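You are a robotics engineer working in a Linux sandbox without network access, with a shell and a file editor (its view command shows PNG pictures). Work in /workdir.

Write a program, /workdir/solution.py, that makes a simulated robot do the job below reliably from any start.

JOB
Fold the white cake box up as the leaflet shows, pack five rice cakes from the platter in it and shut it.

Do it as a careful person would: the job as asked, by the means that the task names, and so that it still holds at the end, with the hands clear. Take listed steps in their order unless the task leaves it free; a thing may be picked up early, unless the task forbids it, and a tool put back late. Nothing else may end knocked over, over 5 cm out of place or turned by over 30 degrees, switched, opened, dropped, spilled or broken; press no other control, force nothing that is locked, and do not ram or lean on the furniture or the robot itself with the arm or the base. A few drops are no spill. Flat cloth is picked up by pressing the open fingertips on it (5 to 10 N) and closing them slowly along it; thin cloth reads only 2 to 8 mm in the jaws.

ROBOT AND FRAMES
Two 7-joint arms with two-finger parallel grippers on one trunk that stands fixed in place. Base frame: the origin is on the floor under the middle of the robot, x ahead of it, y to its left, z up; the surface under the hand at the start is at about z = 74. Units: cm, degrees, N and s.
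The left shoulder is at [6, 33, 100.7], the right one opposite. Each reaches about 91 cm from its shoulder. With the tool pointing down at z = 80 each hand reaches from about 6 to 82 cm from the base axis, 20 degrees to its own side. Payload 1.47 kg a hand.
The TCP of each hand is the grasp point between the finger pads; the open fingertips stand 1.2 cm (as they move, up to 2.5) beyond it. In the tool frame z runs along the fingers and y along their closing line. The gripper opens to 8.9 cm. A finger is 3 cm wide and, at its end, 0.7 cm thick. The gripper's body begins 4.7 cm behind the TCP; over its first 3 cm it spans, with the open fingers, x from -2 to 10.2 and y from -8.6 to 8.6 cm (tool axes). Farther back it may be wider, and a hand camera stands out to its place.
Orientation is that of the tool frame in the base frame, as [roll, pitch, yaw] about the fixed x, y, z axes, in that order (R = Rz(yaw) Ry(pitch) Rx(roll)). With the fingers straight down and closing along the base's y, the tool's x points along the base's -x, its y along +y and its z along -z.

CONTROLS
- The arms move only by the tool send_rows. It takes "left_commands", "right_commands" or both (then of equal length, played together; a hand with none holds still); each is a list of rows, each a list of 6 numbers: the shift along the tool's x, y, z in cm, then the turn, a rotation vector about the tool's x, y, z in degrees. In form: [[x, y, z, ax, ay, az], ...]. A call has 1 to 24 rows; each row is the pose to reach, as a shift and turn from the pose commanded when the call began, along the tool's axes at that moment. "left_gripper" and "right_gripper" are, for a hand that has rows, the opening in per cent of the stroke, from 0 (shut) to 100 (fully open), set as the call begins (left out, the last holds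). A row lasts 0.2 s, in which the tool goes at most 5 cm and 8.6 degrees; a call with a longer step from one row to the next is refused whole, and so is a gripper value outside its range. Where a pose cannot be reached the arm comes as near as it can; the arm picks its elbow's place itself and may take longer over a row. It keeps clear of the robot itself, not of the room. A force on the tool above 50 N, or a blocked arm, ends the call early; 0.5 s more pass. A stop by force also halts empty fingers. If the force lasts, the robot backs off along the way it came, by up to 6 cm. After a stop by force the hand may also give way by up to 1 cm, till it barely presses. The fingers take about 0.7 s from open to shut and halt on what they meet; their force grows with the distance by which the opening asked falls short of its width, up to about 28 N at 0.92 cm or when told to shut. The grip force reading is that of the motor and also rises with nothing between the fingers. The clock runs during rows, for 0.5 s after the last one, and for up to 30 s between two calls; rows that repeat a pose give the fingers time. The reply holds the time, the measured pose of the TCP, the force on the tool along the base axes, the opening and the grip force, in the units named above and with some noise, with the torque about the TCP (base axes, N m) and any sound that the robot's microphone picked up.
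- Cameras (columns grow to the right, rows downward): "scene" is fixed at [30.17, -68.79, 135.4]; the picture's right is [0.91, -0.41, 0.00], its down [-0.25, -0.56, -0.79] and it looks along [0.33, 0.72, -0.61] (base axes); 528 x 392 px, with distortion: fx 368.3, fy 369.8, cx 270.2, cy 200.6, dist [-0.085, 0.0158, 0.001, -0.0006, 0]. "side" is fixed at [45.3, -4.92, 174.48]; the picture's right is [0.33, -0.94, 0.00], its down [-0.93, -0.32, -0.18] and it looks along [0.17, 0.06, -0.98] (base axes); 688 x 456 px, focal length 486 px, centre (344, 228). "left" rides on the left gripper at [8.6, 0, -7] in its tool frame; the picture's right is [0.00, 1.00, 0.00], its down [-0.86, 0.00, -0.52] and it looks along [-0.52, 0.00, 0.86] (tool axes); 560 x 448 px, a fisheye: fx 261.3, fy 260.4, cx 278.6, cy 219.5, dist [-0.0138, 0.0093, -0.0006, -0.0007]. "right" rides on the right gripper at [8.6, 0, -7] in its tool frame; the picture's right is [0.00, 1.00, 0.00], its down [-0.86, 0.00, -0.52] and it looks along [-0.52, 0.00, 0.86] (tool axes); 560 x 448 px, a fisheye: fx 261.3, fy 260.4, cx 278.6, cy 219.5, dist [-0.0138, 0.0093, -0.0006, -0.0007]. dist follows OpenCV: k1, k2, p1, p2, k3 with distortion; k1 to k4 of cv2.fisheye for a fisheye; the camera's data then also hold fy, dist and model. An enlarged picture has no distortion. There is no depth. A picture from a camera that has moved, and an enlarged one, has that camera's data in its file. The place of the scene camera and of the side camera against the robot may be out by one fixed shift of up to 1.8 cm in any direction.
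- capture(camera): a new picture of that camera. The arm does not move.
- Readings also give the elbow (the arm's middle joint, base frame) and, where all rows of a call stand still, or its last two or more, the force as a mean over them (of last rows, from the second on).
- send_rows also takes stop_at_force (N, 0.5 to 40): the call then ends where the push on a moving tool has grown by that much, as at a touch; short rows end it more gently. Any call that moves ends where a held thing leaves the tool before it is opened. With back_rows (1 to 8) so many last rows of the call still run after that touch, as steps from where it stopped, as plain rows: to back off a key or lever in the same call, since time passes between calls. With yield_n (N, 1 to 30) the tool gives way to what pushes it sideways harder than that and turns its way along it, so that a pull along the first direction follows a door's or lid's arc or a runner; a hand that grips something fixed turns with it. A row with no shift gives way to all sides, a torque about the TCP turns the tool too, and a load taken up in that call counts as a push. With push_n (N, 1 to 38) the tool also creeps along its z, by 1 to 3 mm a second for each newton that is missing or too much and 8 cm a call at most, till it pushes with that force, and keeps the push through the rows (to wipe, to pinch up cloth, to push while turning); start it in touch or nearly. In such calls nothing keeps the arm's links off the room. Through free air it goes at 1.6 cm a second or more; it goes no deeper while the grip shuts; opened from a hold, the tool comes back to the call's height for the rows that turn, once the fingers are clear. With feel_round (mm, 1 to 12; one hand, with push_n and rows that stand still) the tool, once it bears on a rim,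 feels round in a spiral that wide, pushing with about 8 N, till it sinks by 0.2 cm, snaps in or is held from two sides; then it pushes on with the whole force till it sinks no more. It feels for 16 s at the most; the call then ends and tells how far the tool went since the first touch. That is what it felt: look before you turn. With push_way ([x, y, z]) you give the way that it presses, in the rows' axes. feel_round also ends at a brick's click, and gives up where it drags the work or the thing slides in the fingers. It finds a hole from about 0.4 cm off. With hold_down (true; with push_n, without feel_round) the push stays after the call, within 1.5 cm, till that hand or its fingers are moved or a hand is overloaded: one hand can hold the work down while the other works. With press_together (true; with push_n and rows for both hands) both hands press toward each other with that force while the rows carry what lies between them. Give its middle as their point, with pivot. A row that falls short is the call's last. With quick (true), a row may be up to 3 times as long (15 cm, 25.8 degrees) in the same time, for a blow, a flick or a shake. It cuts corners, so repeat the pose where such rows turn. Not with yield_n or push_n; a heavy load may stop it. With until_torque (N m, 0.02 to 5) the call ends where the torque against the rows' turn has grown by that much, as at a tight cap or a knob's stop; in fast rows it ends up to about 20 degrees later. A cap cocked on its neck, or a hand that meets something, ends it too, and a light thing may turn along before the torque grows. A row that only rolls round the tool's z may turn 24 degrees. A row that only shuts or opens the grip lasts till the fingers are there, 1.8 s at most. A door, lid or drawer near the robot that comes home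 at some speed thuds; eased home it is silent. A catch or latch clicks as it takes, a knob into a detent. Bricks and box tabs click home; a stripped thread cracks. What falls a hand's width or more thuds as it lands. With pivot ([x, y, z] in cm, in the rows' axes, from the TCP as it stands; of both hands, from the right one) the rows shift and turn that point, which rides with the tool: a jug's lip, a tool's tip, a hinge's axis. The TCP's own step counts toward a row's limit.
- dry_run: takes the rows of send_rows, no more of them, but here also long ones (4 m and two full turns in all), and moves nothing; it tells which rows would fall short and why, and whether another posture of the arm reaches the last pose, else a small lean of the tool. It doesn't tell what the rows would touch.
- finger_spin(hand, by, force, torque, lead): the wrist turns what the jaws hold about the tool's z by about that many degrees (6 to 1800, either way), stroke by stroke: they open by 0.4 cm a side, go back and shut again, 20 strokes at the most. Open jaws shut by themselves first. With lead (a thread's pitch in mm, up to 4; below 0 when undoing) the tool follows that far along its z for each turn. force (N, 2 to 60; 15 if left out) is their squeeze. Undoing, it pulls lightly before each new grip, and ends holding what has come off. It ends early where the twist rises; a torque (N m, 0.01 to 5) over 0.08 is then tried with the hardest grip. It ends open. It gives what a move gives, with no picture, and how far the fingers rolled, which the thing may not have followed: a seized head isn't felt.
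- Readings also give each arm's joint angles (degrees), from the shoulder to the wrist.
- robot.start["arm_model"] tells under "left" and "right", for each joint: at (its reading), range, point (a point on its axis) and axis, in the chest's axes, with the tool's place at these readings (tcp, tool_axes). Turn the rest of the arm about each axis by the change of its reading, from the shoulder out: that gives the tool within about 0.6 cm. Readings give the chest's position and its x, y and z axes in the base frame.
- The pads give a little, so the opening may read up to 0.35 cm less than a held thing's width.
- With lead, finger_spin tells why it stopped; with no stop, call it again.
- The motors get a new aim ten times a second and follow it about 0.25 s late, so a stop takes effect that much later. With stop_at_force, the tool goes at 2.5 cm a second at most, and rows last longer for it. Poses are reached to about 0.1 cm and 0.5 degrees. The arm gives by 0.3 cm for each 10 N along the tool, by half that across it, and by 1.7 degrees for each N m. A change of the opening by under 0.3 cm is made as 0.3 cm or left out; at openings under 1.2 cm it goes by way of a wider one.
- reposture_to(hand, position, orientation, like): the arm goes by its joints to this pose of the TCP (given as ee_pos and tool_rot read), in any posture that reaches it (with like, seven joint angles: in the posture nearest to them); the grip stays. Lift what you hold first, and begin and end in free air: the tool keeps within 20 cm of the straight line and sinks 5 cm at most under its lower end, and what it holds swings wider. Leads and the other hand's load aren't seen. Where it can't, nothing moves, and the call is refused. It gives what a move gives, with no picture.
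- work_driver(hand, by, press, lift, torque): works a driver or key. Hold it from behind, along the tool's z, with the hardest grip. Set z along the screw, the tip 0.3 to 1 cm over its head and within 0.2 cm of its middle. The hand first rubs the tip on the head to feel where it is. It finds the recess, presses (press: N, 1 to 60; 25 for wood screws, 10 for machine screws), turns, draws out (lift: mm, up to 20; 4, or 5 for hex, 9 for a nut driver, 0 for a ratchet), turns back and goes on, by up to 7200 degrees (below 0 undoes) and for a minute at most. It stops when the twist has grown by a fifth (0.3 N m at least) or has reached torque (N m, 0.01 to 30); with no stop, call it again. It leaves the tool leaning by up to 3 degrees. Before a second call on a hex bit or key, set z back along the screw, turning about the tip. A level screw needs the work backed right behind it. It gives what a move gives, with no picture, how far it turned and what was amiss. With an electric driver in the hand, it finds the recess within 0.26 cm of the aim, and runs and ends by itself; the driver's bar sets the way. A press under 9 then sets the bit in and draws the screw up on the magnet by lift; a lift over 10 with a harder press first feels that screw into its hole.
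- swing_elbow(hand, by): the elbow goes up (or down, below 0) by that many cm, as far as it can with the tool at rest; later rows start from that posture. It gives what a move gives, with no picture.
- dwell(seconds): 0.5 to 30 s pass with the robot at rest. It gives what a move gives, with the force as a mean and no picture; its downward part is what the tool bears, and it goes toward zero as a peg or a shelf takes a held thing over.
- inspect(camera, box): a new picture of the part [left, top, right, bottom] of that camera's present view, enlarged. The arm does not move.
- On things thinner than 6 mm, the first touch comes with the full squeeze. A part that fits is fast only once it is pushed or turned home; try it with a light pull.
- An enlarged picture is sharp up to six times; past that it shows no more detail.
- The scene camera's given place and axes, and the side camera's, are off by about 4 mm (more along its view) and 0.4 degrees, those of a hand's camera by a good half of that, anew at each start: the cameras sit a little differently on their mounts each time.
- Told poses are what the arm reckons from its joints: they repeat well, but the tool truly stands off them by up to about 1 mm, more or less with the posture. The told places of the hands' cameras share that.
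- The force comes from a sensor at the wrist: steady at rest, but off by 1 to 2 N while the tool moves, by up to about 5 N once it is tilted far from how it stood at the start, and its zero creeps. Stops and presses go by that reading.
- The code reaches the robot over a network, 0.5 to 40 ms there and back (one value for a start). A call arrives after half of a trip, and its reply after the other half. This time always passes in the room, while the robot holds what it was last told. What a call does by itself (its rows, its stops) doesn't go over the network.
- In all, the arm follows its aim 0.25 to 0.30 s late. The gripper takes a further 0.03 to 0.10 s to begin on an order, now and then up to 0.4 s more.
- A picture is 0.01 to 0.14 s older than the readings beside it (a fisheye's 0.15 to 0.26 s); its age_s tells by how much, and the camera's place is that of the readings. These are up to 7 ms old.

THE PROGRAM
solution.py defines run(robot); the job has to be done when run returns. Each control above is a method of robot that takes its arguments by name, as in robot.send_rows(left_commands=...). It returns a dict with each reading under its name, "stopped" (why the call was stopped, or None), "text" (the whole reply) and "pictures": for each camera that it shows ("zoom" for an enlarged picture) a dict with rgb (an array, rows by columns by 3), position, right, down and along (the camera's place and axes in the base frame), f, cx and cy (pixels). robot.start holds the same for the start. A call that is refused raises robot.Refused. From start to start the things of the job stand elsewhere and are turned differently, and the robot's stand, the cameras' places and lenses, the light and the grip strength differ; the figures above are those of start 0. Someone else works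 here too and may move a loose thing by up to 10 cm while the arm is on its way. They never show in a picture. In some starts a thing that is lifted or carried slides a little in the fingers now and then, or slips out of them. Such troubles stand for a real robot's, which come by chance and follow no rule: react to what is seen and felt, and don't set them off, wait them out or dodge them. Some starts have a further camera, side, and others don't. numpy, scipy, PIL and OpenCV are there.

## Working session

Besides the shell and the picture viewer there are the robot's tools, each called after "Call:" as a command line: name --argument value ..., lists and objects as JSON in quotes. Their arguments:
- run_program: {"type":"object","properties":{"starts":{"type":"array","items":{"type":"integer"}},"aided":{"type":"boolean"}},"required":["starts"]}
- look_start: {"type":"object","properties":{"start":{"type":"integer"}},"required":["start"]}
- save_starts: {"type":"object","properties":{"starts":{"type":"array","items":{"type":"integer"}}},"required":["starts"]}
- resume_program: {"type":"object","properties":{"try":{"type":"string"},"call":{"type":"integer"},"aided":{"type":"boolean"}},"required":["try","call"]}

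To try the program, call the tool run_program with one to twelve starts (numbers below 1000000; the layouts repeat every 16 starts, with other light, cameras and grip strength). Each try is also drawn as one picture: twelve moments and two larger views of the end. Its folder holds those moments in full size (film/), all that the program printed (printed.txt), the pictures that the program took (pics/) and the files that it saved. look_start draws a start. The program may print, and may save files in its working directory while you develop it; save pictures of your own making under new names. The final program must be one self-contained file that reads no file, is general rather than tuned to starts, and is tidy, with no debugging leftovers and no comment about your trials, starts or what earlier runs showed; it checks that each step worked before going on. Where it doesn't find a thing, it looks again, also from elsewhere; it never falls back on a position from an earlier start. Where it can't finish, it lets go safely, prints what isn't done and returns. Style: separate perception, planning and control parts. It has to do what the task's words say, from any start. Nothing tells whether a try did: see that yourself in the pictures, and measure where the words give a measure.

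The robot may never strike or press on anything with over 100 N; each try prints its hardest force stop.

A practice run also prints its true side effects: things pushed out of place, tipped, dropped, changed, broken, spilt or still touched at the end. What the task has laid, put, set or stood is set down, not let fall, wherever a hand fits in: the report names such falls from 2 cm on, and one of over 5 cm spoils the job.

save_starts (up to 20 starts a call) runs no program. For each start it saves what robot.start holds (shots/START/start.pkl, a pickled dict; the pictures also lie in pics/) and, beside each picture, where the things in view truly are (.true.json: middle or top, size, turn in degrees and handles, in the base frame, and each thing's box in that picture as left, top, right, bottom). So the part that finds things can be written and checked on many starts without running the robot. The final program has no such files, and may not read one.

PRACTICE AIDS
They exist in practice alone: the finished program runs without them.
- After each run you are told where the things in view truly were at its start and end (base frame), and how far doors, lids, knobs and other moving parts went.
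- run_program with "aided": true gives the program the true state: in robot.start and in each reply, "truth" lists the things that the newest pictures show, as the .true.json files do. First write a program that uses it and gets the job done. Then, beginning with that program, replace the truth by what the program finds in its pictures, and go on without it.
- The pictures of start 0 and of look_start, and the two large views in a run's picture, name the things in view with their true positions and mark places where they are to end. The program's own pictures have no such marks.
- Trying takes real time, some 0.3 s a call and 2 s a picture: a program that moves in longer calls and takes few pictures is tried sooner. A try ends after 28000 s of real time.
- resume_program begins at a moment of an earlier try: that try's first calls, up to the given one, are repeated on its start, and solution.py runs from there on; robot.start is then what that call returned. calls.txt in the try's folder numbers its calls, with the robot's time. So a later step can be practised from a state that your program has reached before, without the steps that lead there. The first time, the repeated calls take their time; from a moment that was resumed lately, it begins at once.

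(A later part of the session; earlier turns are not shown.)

View /workdir/runs/081_start260/film.png

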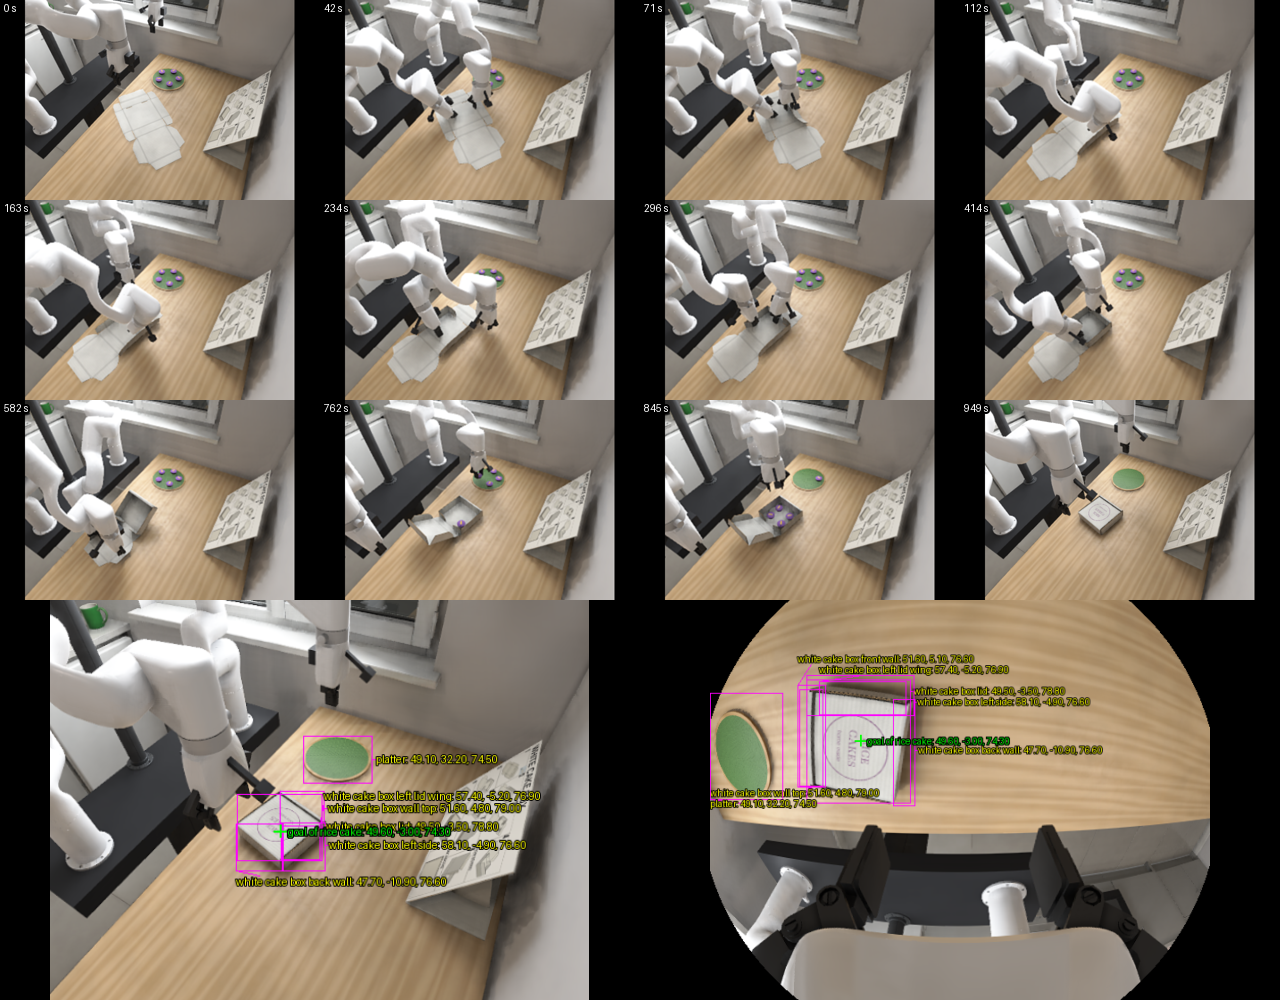

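Call:
run_program --starts '[265,267,268,269,270,271,272,5009,77014,123461]'

```text
start 265: the program ran to its end; ended at 970 s after 518 calls; force stops 0; side effects: none; picture: runs/082_start265/film.png
truly, at the start (base frame, cm): white cake box middle [40.9, -18.9, 74.1], turned 170.0 degrees; rice cake middle [55.0, 22.1, 76.1], turned -40.0 degrees; white cake box inside top [40.9, -19.1, 74.3], turned 170.0 degrees; rice cake middle [50.6, 28.9, 76.1], turned 52.0 degrees; rice cake middle [49.9, 15.8, 76.1], turned -107.0 degrees; rice cake middle [42.3, 18.7, 76.1], turned -174.0 degrees; rice cake middle [42.8, 26.8, 76.1], turned 119.0 degrees; platter middle [48.1, 22.5, 74.5], turned -128.0 degrees; white cake box front wall middle [42.7, -8.5, 74.1], turned to -0.0 degrees (shut 90.0, open 0.0); white cake box wall top middle [43.2, -5.8, 74.1], turned to -0.0 degrees (shut 90.0, open 0.0); white cake box inner wall middle [43.7, -3.2, 74.1], turned to -0.0 degrees (shut 90.0, open 0.0); white cake box left front ear middle [53.6, -10.3, 74.1], turned to -0.0 degrees (shut 90.0, open 0.0); white cake box left side middle [51.8, -20.9, 74.1], turned to -0.0 degrees (shut 90.0, open 0.0); white cake box right front ear middle [31.9, -6.5, 74.1], turned to -0.0 degrees (shut 90.0, open 0.0); white cake box right side middle [30.0, -17.0, 74.1], turned to -0.0 degrees (shut 90.0, open 0.0); white cake box back wall middle [39.1, -29.4, 74.1], turned to -0.0 degrees (shut 90.0, open 0.0)
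truly, at the end (base frame, cm): white cake box middle [48.2, -3.1, 74.1], turned 164.0 degrees; rice cake middle [51.7, -7.4, 75.4], turned -175.0 degrees; white cake box inside top [48.2, -3.2, 74.3], turned 164.0 degrees; rice cake middle [43.3, -5.0, 75.4], turned 118.0 degrees; rice cake middle [53.4, -1.3, 75.4], turned -108.0 degrees; rice cake middle [45.1, 1.0, 75.4], turned 35.0 degrees; rice cake middle [48.5, -3.2, 75.4], turned -42.0 degrees; white cake box left back ear middle [51.8, -12.2, 76.6], turned to 89.6 degrees (shut 90.0, open 0.0); white cake box back wall middle [46.0, -10.9, 76.6], turned to 89.9 degrees (shut 90.0, open 0.0); platter middle [48.1, 22.5, 74.5], turned -128.0 degrees; white cake box lid middle [48.1, -3.5, 78.8], turned to 91.6 degrees (shut 90.0, open 0.0); white cake box wall top middle [50.3, 4.5, 79.0], turned to 82.1 degrees (shut 90.0, open 0.0); white cake box left lid wing middle [55.8, -5.5, 76.9], turned to 96.3 degrees (shut 90.0, open 0.0); white cake box left side middle [56.6, -5.4, 76.6], turned to 89.3 degrees (shut 90.0, open 0.0); white cake box right back ear middle [40.4, -9.0, 76.5], turned to 89.6 degrees (shut 90.0, open 0.0); white cake box front wall middle [50.4, 4.8, 76.6], turned to 89.5 degrees (shut 90.0, open 0.0)
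truly, parts that move: white cake box front wall turns from 90 (shut) to 0 (open) degrees: -0 at the start, -0 to 90.9 on the way, 89.5 at the end; white cake box wall top turns from 90 (shut) to 0 (open) degrees: -0 at the start, -0 to 98.9 on the way, 82.1 at the end; white cake box inner wall turns from 90 (shut) to 0 (open) degrees: -0 at the start, -0 to 108.1 on the way, 97 at the end; white cake box left front ear turns from 90 (shut) to 0 (open) degrees: -0 at the start, -13.6 to 147 on the way, 89.6 at the end; white cake box left side turns from 90 (shut) to 0 (open) degrees: -0 at the start, -0 to 141.1 on the way, 89.3 at the end; white cake box right front ear turns from 90 (shut) to 0 (open) degrees: -0 at the start, -17.8 to 148.3 on the way, 89.6 at the end; white cake box right side turns from 90 (shut) to 0 (open) degrees: -0 at the start, -0 to 142.5 on the way, 89.9 at the end; white cake box back wall turns from 90 (shut) to 0 (open) degrees: -0 at the start, -0.2 to 90.5 on the way, 89.9 at the end
The box is folded, packed and shut.

start 267: the program ran to its end; ended at 974 s after 536 calls; force stops 0; side effects: none; picture: runs/082_start267/film.png
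truly, at the start (base frame, cm): white cake box middle [54.3, -5.7, 74.1], turned 158.0 degrees; rice cake middle [42.8, 31.6, 76.1], turned 131.0 degrees; white cake box inside top [54.2, -5.9, 74.3], turned 158.0 degrees; rice cake middle [44.1, 23.6, 76.1], turned -162.0 degrees; rice cake middle [50.0, 35.3, 76.1], turned 64.0 degrees; rice cake middle [55.8, 29.6, 76.1], turned -28.0 degrees; rice cake middle [52.1, 22.3, 76.1], turned -95.0 degrees; white cake box right back ear middle [40.1, -11.2, 74.1], turned to 0.0 degrees (shut 90.0, open 0.0); white cake box right side middle [44.1, -1.5, 74.1], turned to -0.0 degrees (shut 90.0, open 0.0); white cake box back wall middle [50.3, -15.5, 74.1], turned to -0.0 degrees (shut 90.0, open 0.0); white cake box right lid wing middle [37.0, -21.2, 74.1], turned to 0.0 degrees (shut 90.0, open 0.0); white cake box right front ear middle [48.2, 8.5, 74.1], turned to -0.0 degrees (shut 90.0, open 0.0); platter middle [49.0, 28.5, 74.5], turned -116.0 degrees; white cake box lid middle [46.4, -24.8, 74.1], turned to 0.0 degrees (shut 90.0, open 0.0); white cake box front wall middle [58.3, 4.1, 74.1], turned to -0.0 degrees (shut 90.0, open 0.0); white cake box wall top middle [59.4, 6.6, 74.1], turned to -0.0 degrees (shut 90.0, open 0.0)
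truly, at the end (base frame, cm): white cake box middle [47.4, -2.6, 74.1], turned 165.0 degrees; rice cake middle [50.7, -7.3, 75.4], turned 116.0 degrees; white cake box inside top [47.4, -2.8, 74.3], turned 165.0 degrees; rice cake middle [42.7, -5.1, 75.4], turned -162.0 degrees; rice cake middle [52.3, -1.1, 75.4], turned 49.0 degrees; rice cake middle [44.0, 1.1, 75.4], turned -95.0 degrees; rice cake middle [47.3, -3.2, 75.4], turned -42.0 degrees; white cake box left back ear middle [51.2, -11.7, 76.6], turned to 89.5 degrees (shut 90.0, open 0.0); white cake box back wall middle [45.3, -10.5, 76.6], turned to 89.2 degrees (shut 90.0, open 0.0); white cake box wall top middle [49.4, 5.0, 79.0], turned to 81.6 degrees (shut 90.0, open 0.0); platter middle [49.0, 28.5, 74.5], turned -116.0 degrees; white cake box lid middle [47.3, -3.1, 78.9], turned to 91.1 degrees (shut 90.0, open 0.0); white cake box left lid wing middle [55.1, -4.9, 77.1], turned to 95.3 degrees (shut 90.0, open 0.0); white cake box left side middle [55.8, -4.8, 76.6], turned to 89.2 degrees (shut 90.0, open 0.0); white cake box front wall middle [49.5, 5.3, 76.6], turned to 89.5 degrees (shut 90.0, open 0.0); white cake box right back ear middle [39.7, -8.7, 76.6], turned to 89.5 degrees (shut 90.0, open 0.0)
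truly, parts that move: white cake box right back ear turns from 90 (shut) to 0 (open) degrees: 0 at the start, -16.4 to 149 on the way, 89.5 at the end; white cake box right side turns from 90 (shut) to 0 (open) degrees: -0 at the start, -0 to 142 on the way, 89.9 at the end; white cake box back wall turns from 90 (shut) to 0 (open) degrees: -0 at the start, -0 to 90.5 on the way, 89.2 at the end; white cake box right lid wing turns from 90 (shut) to 0 (open) degrees: 0 at the start, 0 to 153 on the way, 90.9 at the end; white cake box right front ear turns from 90 (shut) to 0 (open) degrees: -0 at the start, -16.5 to 147.6 on the way, 89.6 at the end; white cake box lid turns from 90 (shut) to 0 (open) degrees: 0 at the start, -0.6 to 91.1 on the way, 91.1 at the end; white cake box front wall turns from 90 (shut) to 0 (open) degrees: -0 at the start, -0 to 91 on the way, 89.5 at the end; white cake box wall top turns from 90 (shut) to 0 (open) degrees: -0 at the start, -0 to 98.2 on the way, 81.6 at the end
The box is folded, packed and shut.

start 268: the program ran to its end; ended at 979 s after 541 calls; force stops 0; side effects: none; picture: runs/082_start268/film.png
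truly, at the start (base frame, cm): white cake box middle [41.0, -10.8, 74.1], turned -117.0 degrees; rice cake middle [38.2, 22.1, 76.1], turned 175.0 degrees; white cake box inside top [41.2, -10.9, 74.3], turned -117.0 degrees; rice cake middle [40.8, 29.8, 76.1], turned 108.0 degrees; rice cake middle [48.9, 29.7, 76.1], turned 16.0 degrees; rice cake middle [44.7, 17.3, 76.1], turned -118.0 degrees; rice cake middle [51.3, 22.0, 76.1], turned -51.0 degrees; white cake box back wall middle [50.4, -15.7, 74.1], turned to -0.0 degrees (shut 90.0, open 0.0); white cake box left side middle [46.1, -1.0, 74.1], turned to -0.0 degrees (shut 90.0, open 0.0); white cake box left back ear middle [55.4, -5.8, 74.1], turned to 0.0 degrees (shut 90.0, open 0.0); platter middle [44.8, 24.2, 74.5], turned -72.0 degrees; white cake box right side middle [35.9, -20.7, 74.1], turned to -0.0 degrees (shut 90.0, open 0.0); white cake box front wall middle [31.6, -6.0, 74.1], turned to -0.0 degrees (shut 90.0, open 0.0); white cake box right back ear middle [45.3, -25.5, 74.1], turned to 0.0 degrees (shut 90.0, open 0.0); white cake box left front ear middle [36.5, 3.9, 74.1], turned to -0.0 degrees (shut 90.0, open 0.0); white cake box wall top middle [29.2, -4.7, 74.1], turned to -0.0 degrees (shut 90.0, open 0.0)
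truly, at the end (base frame, cm): white cake box middle [47.7, -2.7, 74.1], turned 166.0 degrees; rice cake middle [51.3, -7.3, 75.4], turned 176.0 degrees; white cake box inside top [47.7, -2.9, 74.3], turned 166.0 degrees; rice cake middle [43.2, -5.1, 75.4], turned 109.0 degrees; rice cake middle [52.7, -0.9, 75.4], turned -116.0 degrees; rice cake middle [44.5, 1.0, 75.4], turned 2.0 degrees; rice cake middle [48.0, -3.1, 75.4], turned -50.0 degrees; white cake box left back ear middle [51.7, -11.7, 76.6], turned to 89.6 degrees (shut 90.0, open 0.0); white cake box back wall middle [45.8, -10.6, 76.6], turned to 89.9 degrees (shut 90.0, open 0.0); white cake box wall top middle [49.6, 4.9, 79.0], turned to 82.0 degrees (shut 90.0, open 0.0); platter middle [44.8, 24.2, 74.5], turned -72.0 degrees; white cake box lid middle [47.6, -3.2, 78.8], turned to 91.3 degrees (shut 90.0, open 0.0); white cake box left lid wing middle [55.5, -4.8, 76.9], turned to 95.2 degrees (shut 90.0, open 0.0); white cake box left side middle [56.2, -4.8, 76.6], turned to 89.3 degrees (shut 90.0, open 0.0); white cake box right back ear middle [40.1, -8.9, 76.5], turned to 89.6 degrees (shut 90.0, open 0.0); white cake box front wall middle [49.7, 5.3, 76.6], turned to 89.5 degrees (shut 90.0, open 0.0)
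truly, parts that move: white cake box back wall turns from 90 (shut) to 0 (open) degrees: -0 at the start, -0.1 to 90.5 on the way, 89.9 at the end; white cake box left side turns from 90 (shut) to 0 (open) degrees: -0 at the start, -0.1 to 142.5 on the way, 89.3 at the end; white cake box left back ear turns from 90 (shut) to 0 (open) degrees: 0 at the start, -17.8 to 147.1 on the way, 89.6 at the end; white cake box right side turns from 90 (shut) to 0 (open) degrees: -0 at the start, -0 to 142.5 on the way, 90.1 at the end; white cake box front wall turns from 90 (shut) to 0 (open) degrees: -0 at the start, -0 to 90.9 on the way, 89.5 at the end; white cake box right back ear turns from 90 (shut) to 0 (open) degrees: 0 at the start, -17.9 to 148.6 on the way, 89.6 at the end; white cake box left front ear turns from 90 (shut) to 0 (open) degrees: -0 at the start, -17.9 to 146.5 on the way, 89.6 at the end; white cake box wall top turns from 90 (shut) to 0 (open) degrees: -0 at the start, -0 to 98.3 on the way, 82 at the end
pack cake 2: the cake has moved
The box is folded, packed and shut.

start 269: the program ran to its end; ended at 1131 s after 617 calls; force stops 0; side effects: none; picture: runs/082_start269/film.png
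truly, at the start (base frame, cm): white cake box middle [50.3, -14.0, 74.1], turned -126.0 degrees; rice cake middle [37.3, 26.3, 76.1], turned -175.0 degrees; white cake box inside top [50.4, -14.1, 74.3], turned -126.0 degrees; rice cake middle [45.1, 24.0, 76.1], turned -108.0 degrees; rice cake middle [44.8, 37.1, 76.1], turned 51.0 degrees; rice cake middle [37.1, 34.4, 76.1], turned 118.0 degrees; rice cake middle [49.7, 30.6, 76.1], turned -16.0 degrees; white cake box left front ear middle [48.1, 1.2, 74.1], turned to -0.0 degrees (shut 90.0, open 0.0); white cake box front wall middle [41.7, -7.8, 74.1], turned to -0.0 degrees (shut 90.0, open 0.0); white cake box wall top middle [39.5, -6.2, 74.1], turned to -0.0 degrees (shut 90.0, open 0.0); white cake box inner wall middle [37.3, -4.7, 74.1], turned to -0.0 degrees (shut 90.0, open 0.0); white cake box left side middle [56.8, -5.1, 74.1], turned to -0.0 degrees (shut 90.0, open 0.0); white cake box right front ear middle [35.1, -16.7, 74.1], turned to -0.0 degrees (shut 90.0, open 0.0); platter middle [42.8, 30.5, 74.5], turned 164.0 degrees; white cake box right side middle [43.8, -23.0, 74.1], turned to -0.0 degrees (shut 90.0, open 0.0); white cake box left back ear middle [65.3, -11.3, 74.1], turned to 0.0 degrees (shut 90.0, open 0.0)
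truly, at the end (base frame, cm): white cake box middle [48.5, -3.1, 74.1], turned 168.0 degrees; rice cake middle [51.9, -7.7, 75.4], turned 105.0 degrees; white cake box inside top [48.5, -3.3, 74.3], turned 168.0 degrees; rice cake middle [44.1, -5.9, 75.4], turned -172.0 degrees; rice cake middle [53.3, -1.4, 75.4], turned 38.0 degrees; rice cake middle [45.0, 0.4, 75.4], turned -105.0 degrees; rice cake middle [48.6, -3.6, 75.4], turned -36.0 degrees; white cake box left back ear middle [52.7, -12.0, 76.6], turned to 89.6 degrees (shut 90.0, open 0.0); white cake box back wall middle [46.8, -11.1, 76.6], turned to 90.0 degrees (shut 90.0, open 0.0); white cake box lid middle [48.4, -3.6, 78.9], turned to 90.5 degrees (shut 90.0, open 0.0); white cake box wall top middle [50.2, 4.6, 79.0], turned to 80.8 degrees (shut 90.0, open 0.0); white cake box left lid wing middle [56.4, -5.0, 77.0], turned to 93.2 degrees (shut 90.0, open 0.0); white cake box right back ear middle [41.0, -9.5, 76.6], turned to 89.6 degrees (shut 90.0, open 0.0); white cake box left side middle [57.0, -5.0, 76.6], turned to 89.2 degrees (shut 90.0, open 0.0); platter middle [42.8, 30.5, 74.5], turned 164.0 degrees; white cake box front wall middle [50.3, 4.9, 76.6], turned to 89.5 degrees (shut 90.0, open 0.0)
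truly, parts that move: white cake box left front ear turns from 90 (shut) to 0 (open) degrees: -0 at the start, -11.7 to 146 on the way, 89.6 at the end; white cake box front wall turns from 90 (shut) to 0 (open) degrees: -0 at the start, -0 to 91.2 on the way, 89.5 at the end; white cake box wall top turns from 90 (shut) to 0 (open) degrees: -0 at the start, -0 to 96.4 on the way, 80.8 at the end; white cake box inner wall turns from 90 (shut) to 0 (open) degrees: -0 at the start, -0 to 109.3 on the way, 98.2 at the end; white cake box left side turns from 90 (shut) to 0 (open) degrees: -0 at the start, -0 to 140.1 on the way, 89.2 at the end; white cake box right front ear turns from 90 (shut) to 0 (open) degrees: -0 at the start, -3.2 to 145.9 on the way, 89.6 at the end; white cake box right side turns from 90 (shut) to 0 (open) degrees: -0 at the start, -0 to 136 on the way, 89.2 at the end; white cake box left back ear turns from 90 (shut) to 0 (open) degrees: 0 at the start, -11.6 to 147 on the way, 89.6 at the end
pack cake 5: the cake has moved
The box is folded, packed and shut.

start 270: the program ran to its end; ended at 972 s after 529 calls; force stops 0; side effects: none; picture: runs/082_start270/film.png
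truly, at the start (base frame, cm): white cake box middle [58.2, -13.3, 74.1], turned -109.0 degrees; rice cake middle [48.5, 23.9, 76.1], turned 168.0 degrees; white cake box inside top [58.4, -13.3, 74.3], turned -109.0 degrees; rice cake middle [54.8, 18.8, 76.1], turned -125.0 degrees; rice cake middle [51.4, 31.5, 76.1], turned 101.0 degrees; rice cake middle [59.5, 31.1, 76.1], turned 34.0 degrees; rice cake middle [61.6, 23.2, 76.1], turned -58.0 degrees; platter middle [55.1, 25.7, 74.5], turned -146.0 degrees; white cake box inner wall middle [43.1, -7.9, 74.1], turned to -0.0 degrees (shut 90.0, open 0.0); white cake box wall top middle [45.7, -8.8, 74.1], turned to -0.0 degrees (shut 90.0, open 0.0); white cake box front wall middle [48.3, -9.7, 74.1], turned to -0.0 degrees (shut 90.0, open 0.0); white cake box left front ear middle [51.8, 0.7, 74.1], turned to -0.0 degrees (shut 90.0, open 0.0); white cake box right front ear middle [44.4, -20.1, 74.1], turned to -0.0 degrees (shut 90.0, open 0.0); white cake box left side middle [61.9, -2.8, 74.1], turned to -0.0 degrees (shut 90.0, open 0.0); white cake box right side middle [54.6, -23.7, 74.1], turned to -0.0 degrees (shut 90.0, open 0.0)
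truly, at the end (base frame, cm): white cake box middle [50.2, -2.7, 74.1], turned 165.0 degrees; rice cake middle [53.4, -7.5, 75.4], turned 167.0 degrees; white cake box inside top [50.2, -2.9, 74.3], turned 165.0 degrees; rice cake middle [45.6, -5.4, 75.4], turned 85.0 degrees; rice cake middle [55.3, -1.3, 75.4], turned -126.0 degrees; rice cake middle [47.0, 0.9, 75.4], turned 19.0 degrees; rice cake middle [50.1, -3.2, 75.4], turned -59.0 degrees; white cake box left back ear middle [54.0, -11.9, 76.6], turned to 89.5 degrees (shut 90.0, open 0.0); white cake box back wall middle [48.1, -10.6, 76.6], turned to 89.4 degrees (shut 90.0, open 0.0); platter middle [55.1, 25.7, 74.5], turned -146.0 degrees; white cake box lid middle [50.1, -3.3, 78.9], turned to 90.8 degrees (shut 90.0, open 0.0); white cake box wall top middle [52.3, 4.8, 79.0], turned to 84.6 degrees (shut 90.0, open 0.0); white cake box right back ear middle [42.4, -8.8, 76.5], turned to 89.6 degrees (shut 90.0, open 0.0); white cake box left lid wing middle [57.9, -5.1, 77.1], turned to 94.8 degrees (shut 90.0, open 0.0); white cake box left side middle [58.6, -5.0, 76.6], turned to 89.2 degrees (shut 90.0, open 0.0); white cake box right front ear middle [46.8, 6.3, 76.6], turned to 89.6 degrees (shut 90.0, open 0.0)
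truly, parts that move: white cake box inner wall turns from 90 (shut) to 0 (open) degrees: -0 at the start, -0 to 109 on the way, 94.5 at the end; white cake box wall top turns from 90 (shut) to 0 (open) degrees: -0 at the start, -0 to 97.8 on the way, 84.6 at the end; white cake box front wall turns from 90 (shut) to 0 (open) degrees: -0 at the start, -0 to 91 on the way, 89.4 at the end; white cake box left front ear turns from 90 (shut) to 0 (open) degrees: -0 at the start, -13 to 149.3 on the way, 89.6 at the end; white cake box right front ear turns from 90 (shut) to 0 (open) degrees: -0 at the start, -14.4 to 147.9 on the way, 89.6 at the end; white cake box left side turns from 90 (shut) to 0 (open) degrees: -0 at the start, -0 to 140.8 on the way, 89.2 at the end; white cake box right side turns from 90 (shut) to 0 (open) degrees: -0 at the start, -0 to 141.4 on the way, 90 at the end; white cake box right back ear turns from 90 (shut) to 0 (open) degrees: 0 at the start, -14.4 to 148.1 on the way, 89.6 at the end
The box is folded, packed and shut.

start 271: the program ran to its end; ended at 964 s after 530 calls; force stops 0; side effects: none; picture: runs/082_start271/film.png
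truly, at the start (base frame, cm): white cake box middle [37.2, -17.7, 74.1], turned -60.0 degrees; rice cake middle [49.2, 29.4, 76.1], turned 31.0 degrees; white cake box inside top [37.4, -17.6, 74.3], turned -60.0 degrees; rice cake middle [50.9, 21.4, 76.1], turned -61.0 degrees; rice cake middle [41.2, 30.2, 76.1], turned 98.0 degrees; rice cake middle [43.8, 17.4, 76.1], turned -128.0 degrees; rice cake middle [37.8, 22.8, 76.1], turned 165.0 degrees; white cake box left back ear middle [40.7, -2.8, 74.1], turned to 0.0 degrees (shut 90.0, open 0.0); white cake box back wall middle [46.3, -12.3, 74.1], turned to -0.0 degrees (shut 90.0, open 0.0); white cake box left lid wing middle [50.2, 1.6, 74.1], turned to 0.0 degrees (shut 90.0, open 0.0); white cake box lid middle [55.0, -7.3, 74.1], turned to 0.0 degrees (shut 90.0, open 0.0); white cake box left side middle [31.6, -8.1, 74.1], turned to -0.0 degrees (shut 90.0, open 0.0); platter middle [44.6, 24.3, 74.5], turned -149.0 degrees; white cake box right back ear middle [51.9, -21.9, 74.1], turned to 0.0 degrees (shut 90.0, open 0.0); white cake box right lid wing middle [60.4, -15.8, 74.1], turned to 0.0 degrees (shut 90.0, open 0.0); white cake box lid flap middle [63.3, -2.4, 74.1], turned to 0.0 degrees (shut 90.0, open 0.0)
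truly, at the end (base frame, cm): white cake box middle [47.6, -3.0, 74.1], turned 165.0 degrees; rice cake middle [50.9, -7.8, 75.4], turned 165.0 degrees; white cake box inside top [47.6, -3.2, 74.3], turned 165.0 degrees; rice cake middle [42.7, -5.6, 75.4], turned 83.0 degrees; rice cake middle [52.7, -1.7, 75.4], turned -114.0 degrees; rice cake middle [44.2, 0.6, 75.4], turned 15.0 degrees; rice cake middle [47.6, -3.6, 75.4], turned -62.0 degrees; white cake box left back ear middle [51.4, -12.1, 76.6], turned to 89.5 degrees (shut 90.0, open 0.0); white cake box back wall middle [45.5, -10.9, 76.6], turned to 89.4 degrees (shut 90.0, open 0.0); white cake box lid middle [47.5, -3.5, 78.7], turned to 92.3 degrees (shut 90.0, open 0.0); platter middle [44.6, 24.3, 74.5], turned -149.0 degrees; white cake box wall top middle [49.6, 4.6, 79.0], turned to 86.6 degrees (shut 90.0, open 0.0); white cake box left lid wing middle [55.3, -5.4, 76.9], turned to 94.5 degrees (shut 90.0, open 0.0); white cake box left side middle [56.0, -5.2, 76.6], turned to 89.4 degrees (shut 90.0, open 0.0); white cake box right back ear middle [39.9, -9.1, 76.5], turned to 89.5 degrees (shut 90.0, open 0.0); white cake box front wall middle [49.7, 4.9, 76.6], turned to 89.4 degrees (shut 90.0, open 0.0)
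truly, parts that move: white cake box left back ear turns from 90 (shut) to 0 (open) degrees: 0 at the start, -13.4 to 147.1 on the way, 89.5 at the end; white cake box back wall turns from 90 (shut) to 0 (open) degrees: -0 at the start, -0.2 to 90.5 on the way, 89.4 at the end; white cake box left lid wing turns from 90 (shut) to 0 (open) degrees: 0 at the start, 0 to 159 on the way, 94.5 at the end; white cake box lid turns from 90 (shut) to 0 (open) degrees: 0 at the start, -0.7 to 92.3 on the way, 92.3 at the end; white cake box left side turns from 90 (shut) to 0 (open) degrees: -0 at the start, -0 to 140.9 on the way, 89.4 at the end; white cake box right back ear turns from 90 (shut) to 0 (open) degrees: 0 at the start, -21.4 to 148.8 on the way, 89.5 at the end; white cake box right lid wing turns from 90 (shut) to 0 (open) degrees: 0 at the start, 0 to 151.9 on the way, 90.2 at the end; white cake box lid flap turns from 90 (shut) to 0 (open) degrees: 0 at the start, 0 to 110.5 on the way, 87.8 at the end
The box is folded, packed and shut.

start 272: the program ran to its end; ended at 1044 s after 573 calls; force stops 0; side effects: none; picture: runs/082_start272/film.png
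truly, at the start (base frame, cm): white cake box middle [65.1, -12.0, 74.1], turned 126.0 degrees; rice cake middle [62.5, 15.6, 76.1], turned -145.0 degrees; white cake box inside top [64.9, -12.1, 74.3], turned 126.0 degrees; rice cake middle [70.6, 16.1, 76.1], turned -78.0 degrees; rice cake middle [59.5, 23.1, 76.1], turned 148.0 degrees; rice cake middle [72.6, 24.0, 76.1], turned -11.0 degrees; rice cake middle [65.8, 28.3, 76.1], turned 56.0 degrees; white cake box right lid wing middle [42.2, -16.2, 74.1], turned to 0.0 degrees (shut 90.0, open 0.0); white cake box right back ear middle [50.0, -9.3, 74.1], turned to 0.0 degrees (shut 90.0, open 0.0); platter middle [66.2, 21.4, 74.5], turned -32.0 degrees; white cake box lid middle [48.3, -24.1, 74.1], turned to 0.0 degrees (shut 90.0, open 0.0); white cake box right side middle [58.6, -3.1, 74.1], turned to -0.0 degrees (shut 90.0, open 0.0); white cake box back wall middle [56.5, -18.2, 74.1], turned to -0.0 degrees (shut 90.0, open 0.0); white cake box lid flap middle [40.6, -29.8, 74.1], turned to 0.0 degrees (shut 90.0, open 0.0); white cake box left lid wing middle [54.0, -32.4, 74.1], turned to 0.0 degrees (shut 90.0, open 0.0); white cake box right front ear middle [67.3, 3.2, 74.1], turned to -0.0 degrees (shut 90.0, open 0.0)
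truly, at the end (base frame, cm): white cake box middle [49.1, -3.2, 74.1], turned 166.0 degrees; rice cake middle [52.4, -7.9, 75.4], turned 149.0 degrees; white cake box inside top [49.0, -3.3, 74.3], turned 166.0 degrees; rice cake middle [44.1, -5.8, 75.4], turned -145.0 degrees; rice cake middle [53.9, -1.7, 75.4], turned 42.0 degrees; rice cake middle [45.7, 0.6, 75.4], turned -78.0 degrees; rice cake middle [49.1, -3.7, 75.4], turned -10.0 degrees; white cake box left back ear middle [52.9, -12.3, 76.6], turned to 89.5 degrees (shut 90.0, open 0.0); white cake box back wall middle [47.0, -11.1, 76.6], turned to 89.4 degrees (shut 90.0, open 0.0); white cake box lid middle [48.9, -3.7, 79.0], turned to 90.4 degrees (shut 90.0, open 0.0); white cake box wall top middle [51.0, 4.4, 79.0], turned to 80.9 degrees (shut 90.0, open 0.0); white cake box left lid wing middle [56.9, -5.4, 77.1], turned to 93.0 degrees (shut 90.0, open 0.0); white cake box right back ear middle [41.3, -9.3, 76.6], turned to 89.5 degrees (shut 90.0, open 0.0); white cake box left side middle [57.5, -5.3, 76.6], turned to 89.1 degrees (shut 90.0, open 0.0); white cake box front wall middle [51.1, 4.8, 76.6], turned to 89.5 degrees (shut 90.0, open 0.0); white cake box right front ear middle [45.4, 5.9, 76.6], turned to 89.6 degrees (shut 90.0, open 0.0)
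truly, parts that move: white cake box right lid wing turns from 90 (shut) to 0 (open) degrees: 0 at the start, 0 to 152.9 on the way, 90.8 at the end; white cake box right back ear turns from 90 (shut) to 0 (open) degrees: 0 at the start, -12.4 to 148.9 on the way, 89.5 at the end; white cake box lid turns from 90 (shut) to 0 (open) degrees: 0 at the start, -0.6 to 90.4 on the way, 90.4 at the end; white cake box right side turns from 90 (shut) to 0 (open) degrees: -0 at the start, -0 to 140.5 on the way, 89.1 at the end; white cake box back wall turns from 90 (shut) to 0 (open) degrees: -0 at the start, -0.1 to 90.5 on the way, 89.4 at the end; white cake box lid flap turns from 90 (shut) to 0 (open) degrees: 0 at the start, 0 to 110.5 on the way, 89.6 at the end; white cake box left lid wing turns from 90 (shut) to 0 (open) degrees: 0 at the start, 0 to 156.3 on the way, 93 at the end; white cake box right front ear turns from 90 (shut) to 0 (open) degrees: -0 at the start, -12.4 to 147 on the way, 89.6 at the end
The box is folded, packed and shut.

start 5009: the program ran to its end; ended at 956 s after 522 calls; force stops 0; side effects: none; picture: runs/082_start5009/film.png
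truly, at the start (base frame, cm): white cake box middle [42.2, -11.7, 74.1], turned -101.0 degrees; rice cake middle [38.6, 17.5, 76.1], turned -151.0 degrees; white cake box inside top [42.3, -11.7, 74.3], turned -101.0 degrees; rice cake middle [35.2, 24.8, 76.1], turned 142.0 degrees; rice cake middle [48.2, 26.5, 76.1], turned 8.0 degrees; rice cake middle [46.7, 18.5, 76.1], turned -84.0 degrees; rice cake middle [41.0, 30.4, 76.1], turned 75.0 degrees; white cake box left back ear middle [54.6, -2.9, 74.1], turned to 0.0 degrees (shut 90.0, open 0.0); white cake box left side middle [44.3, -0.8, 74.1], turned to -0.0 degrees (shut 90.0, open 0.0); white cake box back wall middle [52.5, -13.7, 74.1], turned to -0.0 degrees (shut 90.0, open 0.0); white cake box left lid wing middle [64.6, -5.8, 74.1], turned to 0.0 degrees (shut 90.0, open 0.0); white cake box left front ear middle [33.7, 1.2, 74.1], turned to -0.0 degrees (shut 90.0, open 0.0); white cake box lid middle [62.4, -15.6, 74.1], turned to 0.0 degrees (shut 90.0, open 0.0); white cake box front wall middle [31.8, -9.6, 74.1], turned to -0.0 degrees (shut 90.0, open 0.0); white cake box wall top middle [29.1, -9.1, 74.1], turned to -0.0 degrees (shut 90.0, open 0.0); white cake box right back ear middle [50.4, -24.5, 74.1], turned to 0.0 degrees (shut 90.0, open 0.0)
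truly, at the end (base frame, cm): white cake box middle [47.4, -2.8, 74.1], turned 166.0 degrees; rice cake middle [50.8, -7.5, 75.4], turned 144.0 degrees; white cake box inside top [47.3, -2.9, 74.3], turned 166.0 degrees; rice cake middle [42.8, -5.6, 75.4], turned -134.0 degrees; rice cake middle [52.2, -1.2, 75.4], turned 62.0 degrees; rice cake middle [43.9, 0.8, 75.4], turned -82.0 degrees; rice cake middle [47.5, -3.3, 75.4], turned 10.0 degrees; white cake box left back ear middle [51.3, -11.8, 76.6], turned to 89.6 degrees (shut 90.0, open 0.0); white cake box back wall middle [45.4, -10.7, 76.6], turned to 89.6 degrees (shut 90.0, open 0.0); white cake box wall top middle [49.2, 4.8, 79.0], turned to 81.6 degrees (shut 90.0, open 0.0); white cake box lid middle [47.2, -3.3, 78.7], turned to 92.1 degrees (shut 90.0, open 0.0); white cake box left lid wing middle [55.1, -5.0, 76.9], turned to 94.2 degrees (shut 90.0, open 0.0); platter middle [41.9, 23.5, 74.5], turned -172.0 degrees; white cake box left side middle [55.8, -4.8, 76.6], turned to 89.4 degrees (shut 90.0, open 0.0); white cake box right back ear middle [39.7, -9.0, 76.5], turned to 89.6 degrees (shut 90.0, open 0.0); white cake box front wall middle [49.3, 5.2, 76.6], turned to 89.5 degrees (shut 90.0, open 0.0)
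truly, parts that move: white cake box left back ear turns from 90 (shut) to 0 (open) degrees: 0 at the start, -25.2 to 146.6 on the way, 89.6 at the end; white cake box left side turns from 90 (shut) to 0 (open) degrees: -0 at the start, -0 to 145.2 on the way, 89.4 at the end; white cake box back wall turns from 90 (shut) to 0 (open) degrees: -0 at the start, -0.3 to 90.5 on the way, 89.6 at the end; white cake box left lid wing turns from 90 (shut) to 0 (open) degrees: 0 at the start, 0 to 158.4 on the way, 94.2 at the end; white cake box left front ear turns from 90 (shut) to 0 (open) degrees: -0 at the start, -25.3 to 150.4 on the way, 89.6 at the end; white cake box lid turns from 90 (shut) to 0 (open) degrees: 0 at the start, -0.9 to 92.1 on the way, 92.1 at the end; white cake box front wall turns from 90 (shut) to 0 (open) degrees: -0 at the start, -0 to 90.7 on the way, 89.5 at the end; white cake box wall top turns from 90 (shut) to 0 (open) degrees: -0 at the start, -0 to 98.3 on the way, 81.6 at the end
The box is folded, packed and shut.

start 77014: the program ran to its end; ended at 1037 s after 576 calls; force stops 0; side effects: none; picture: runs/082_start77014/film.png
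truly, at the start (base frame, cm): white cake box middle [53.5, -12.7, 74.1], turned 116.0 degrees; rice cake middle [67.3, 17.3, 76.1], turned -135.0 degrees; white cake box inside top [53.4, -12.8, 74.3], turned 116.0 degrees; rice cake middle [63.1, 24.2, 76.1], turned 158.0 degrees; rice cake middle [68.4, 30.4, 76.1], turned 66.0 degrees; rice cake middle [75.2, 19.1, 76.1], turned -68.0 degrees; rice cake middle [75.9, 27.2, 76.1], turned -1.0 degrees; white cake box right side middle [48.6, -2.8, 74.1], turned to -0.0 degrees (shut 90.0, open 0.0); white cake box back wall middle [44.0, -17.4, 74.1], turned to -0.0 degrees (shut 90.0, open 0.0); white cake box right back ear middle [39.2, -7.5, 74.1], turned to 0.0 degrees (shut 90.0, open 0.0); white cake box front wall middle [63.0, -8.0, 74.1], turned to -0.0 degrees (shut 90.0, open 0.0); white cake box right front ear middle [58.2, 2.0, 74.1], turned to -0.0 degrees (shut 90.0, open 0.0); white cake box wall top middle [65.4, -6.8, 74.1], turned to -0.0 degrees (shut 90.0, open 0.0); white cake box left side middle [58.4, -22.6, 74.1], turned to -0.0 degrees (shut 90.0, open 0.0); white cake box inner wall middle [67.9, -5.6, 74.1], turned to -0.0 degrees (shut 90.0, open 0.0); white cake box left back ear middle [49.0, -27.3, 74.1], turned to 0.0 degrees (shut 90.0, open 0.0)
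truly, at the end (base frame, cm): white cake box middle [47.2, -2.7, 74.1], turned 165.0 degrees; rice cake middle [50.1, -7.5, 75.4], turned 157.0 degrees; white cake box inside top [47.1, -2.8, 74.3], turned 165.0 degrees; rice cake middle [42.3, -5.5, 75.4], turned -136.0 degrees; rice cake middle [52.1, -1.4, 75.4], turned 50.0 degrees; rice cake middle [43.9, 1.0, 75.4], turned -68.0 degrees; rice cake middle [47.3, -3.3, 75.4], turned -17.0 degrees; white cake box left back ear middle [50.9, -11.8, 76.6], turned to 89.5 degrees (shut 90.0, open 0.0); white cake box back wall middle [45.0, -10.7, 76.6], turned to 87.4 degrees (shut 90.0, open 0.0); white cake box wall top middle [49.2, 4.9, 79.0], turned to 84.5 degrees (shut 90.0, open 0.0); white cake box lid middle [47.0, -3.4, 78.8], turned to 93.3 degrees (shut 90.0, open 0.0); white cake box left lid wing middle [54.9, -5.2, 77.0], turned to 93.7 degrees (shut 90.0, open 0.0); white cake box left side middle [55.6, -4.9, 76.6], turned to 89.3 degrees (shut 90.0, open 0.0); white cake box front wall middle [49.3, 5.2, 76.6], turned to 89.4 degrees (shut 90.0, open 0.0); white cake box inner wall middle [49.1, 4.5, 76.7], turned to 94.6 degrees (shut 90.0, open 0.0); white cake box right front ear middle [43.7, 6.4, 76.6], turned to 89.6 degrees (shut 90.0, open 0.0)
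truly, parts that move: white cake box right side turns from 90 (shut) to 0 (open) degrees: -0 at the start, -0.1 to 141.4 on the way, 89.6 at the end; white cake box back wall turns from 90 (shut) to 0 (open) degrees: -0 at the start, -0 to 90.5 on the way, 87.4 at the end; white cake box right back ear turns from 90 (shut) to 0 (open) degrees: 0 at the start, -14.3 to 149.9 on the way, 89.4 at the end; white cake box front wall turns from 90 (shut) to 0 (open) degrees: -0 at the start, -0 to 91.1 on the way, 89.4 at the end; white cake box right front ear turns from 90 (shut) to 0 (open) degrees: -0 at the start, -14.3 to 146.2 on the way, 89.6 at the end; white cake box wall top turns from 90 (shut) to 0 (open) degrees: -0 at the start, -0 to 98.1 on the way, 84.5 at the end; white cake box left side turns from 90 (shut) to 0 (open) degrees: -0 at the start, -0 to 140.6 on the way, 89.3 at the end; white cake box inner wall turns from 90 (shut) to 0 (open) degrees: -0 at the start, -0 to 109.3 on the way, 94.6 at the end
The box is folded, packed and shut.

start 123461: the program ran to its end; ended at 1051 s after 592 calls; force stops 0; side effects: none; picture: runs/082_start123461/film.png
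truly, at the start (base frame, cm): white cake box middle [46.6, -9.8, 74.1], turned -116.0 degrees; rice cake middle [39.7, 32.2, 76.1], turned 102.0 degrees; white cake box inside top [46.8, -9.8, 74.3], turned -116.0 degrees; rice cake middle [46.4, 20.9, 76.1], turned -99.0 degrees; rice cake middle [39.0, 24.1, 76.1], turned -166.0 degrees; rice cake middle [51.8, 27.0, 76.1], turned -32.0 degrees; rice cake middle [47.6, 33.9, 76.1], turned 35.0 degrees; platter middle [44.9, 27.6, 74.5], turned 14.0 degrees; white cake box left side middle [51.5, 0.1, 74.1], turned to -0.0 degrees (shut 90.0, open 0.0); white cake box left front ear middle [41.9, 4.9, 74.1], turned to -0.0 degrees (shut 90.0, open 0.0); white cake box front wall middle [37.1, -5.1, 74.1], turned to -0.0 degrees (shut 90.0, open 0.0); white cake box wall top middle [34.7, -3.8, 74.1], turned to -0.0 degrees (shut 90.0, open 0.0); white cake box inner wall middle [32.3, -2.6, 74.1], turned to -0.0 degrees (shut 90.0, open 0.0); white cake box left back ear middle [60.9, -4.6, 74.1], turned to 0.0 degrees (shut 90.0, open 0.0); white cake box back wall middle [56.1, -14.5, 74.1], turned to -0.0 degrees (shut 90.0, open 0.0); white cake box right side middle [41.7, -19.7, 74.1], turned to -0.0 degrees (shut 90.0, open 0.0)
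truly, at the end (base frame, cm): white cake box middle [47.6, -2.9, 74.1], turned 165.0 degrees; rice cake middle [50.6, -7.7, 75.4], turned -167.0 degrees; white cake box inside top [47.5, -3.1, 74.3], turned 165.0 degrees; rice cake middle [42.6, -5.4, 75.4], turned 84.0 degrees; rice cake middle [52.4, -1.4, 75.4], turned -99.0 degrees; rice cake middle [44.2, 0.7, 75.4], turned 20.0 degrees; rice cake middle [47.5, -3.4, 75.4], turned -47.0 degrees; white cake box left back ear middle [51.3, -12.0, 76.6], turned to 89.5 degrees (shut 90.0, open 0.0); white cake box back wall middle [45.4, -10.8, 76.6], turned to 88.8 degrees (shut 90.0, open 0.0); white cake box lid middle [47.4, -3.5, 78.9], turned to 91.7 degrees (shut 90.0, open 0.0); white cake box wall top middle [49.6, 4.7, 79.0], turned to 86.8 degrees (shut 90.0, open 0.0); platter middle [44.9, 27.6, 74.5], turned 14.0 degrees; white cake box left lid wing middle [55.3, -5.3, 77.0], turned to 93.4 degrees (shut 90.0, open 0.0); white cake box left side middle [55.9, -5.1, 76.6], turned to 89.2 degrees (shut 90.0, open 0.0); white cake box right back ear middle [39.8, -9.0, 76.6], turned to 89.5 degrees (shut 90.0, open 0.0); white cake box front wall middle [49.6, 5.0, 76.6], turned to 89.4 degrees (shut 90.0, open 0.0)
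truly, parts that move: white cake box left side turns from 90 (shut) to 0 (open) degrees: -0 at the start, -0 to 143.1 on the way, 89.2 at the end; white cake box left front ear turns from 90 (shut) to 0 (open) degrees: -0 at the start, -19.6 to 146.1 on the way, 89.6 at the end; white cake box front wall turns from 90 (shut) to 0 (open) degrees: -0 at the start, -0 to 90.9 on the way, 89.4 at the end; white cake box wall top turns from 90 (shut) to 0 (open) degrees: -0 at the start, -0 to 98.4 on the way, 86.8 at the end; white cake box inner wall turns from 90 (shut) to 0 (open) degrees: -0 at the start, -0 to 109.4 on the way, 92.4 at the end; white cake box left back ear turns from 90 (shut) to 0 (open) degrees: 0 at the start, -19.6 to 148.6 on the way, 89.5 at the end; white cake box back wall turns from 90 (shut) to 0 (open) degrees: -0 at the start, -0.1 to 90.5 on the way, 88.8 at the end; white cake box right side turns from 90 (shut) to 0 (open) degrees: -0 at the start, -0 to 141 on the way, 89.9 at the end
pack cake 2: the cake isn't between the fingers
The box is folded, packed and shut.
```

```bash
cd /workdir && cmp solution.py solution_v3.py && echo same && python3 -m py_compile solution.py && echo compiles && wc -l solution.py && grep -nE "open\(|truth|pickle|np\.load|imread|imwrite" solution.py | head
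```

```text
same
compiles
1981 solution.py
```

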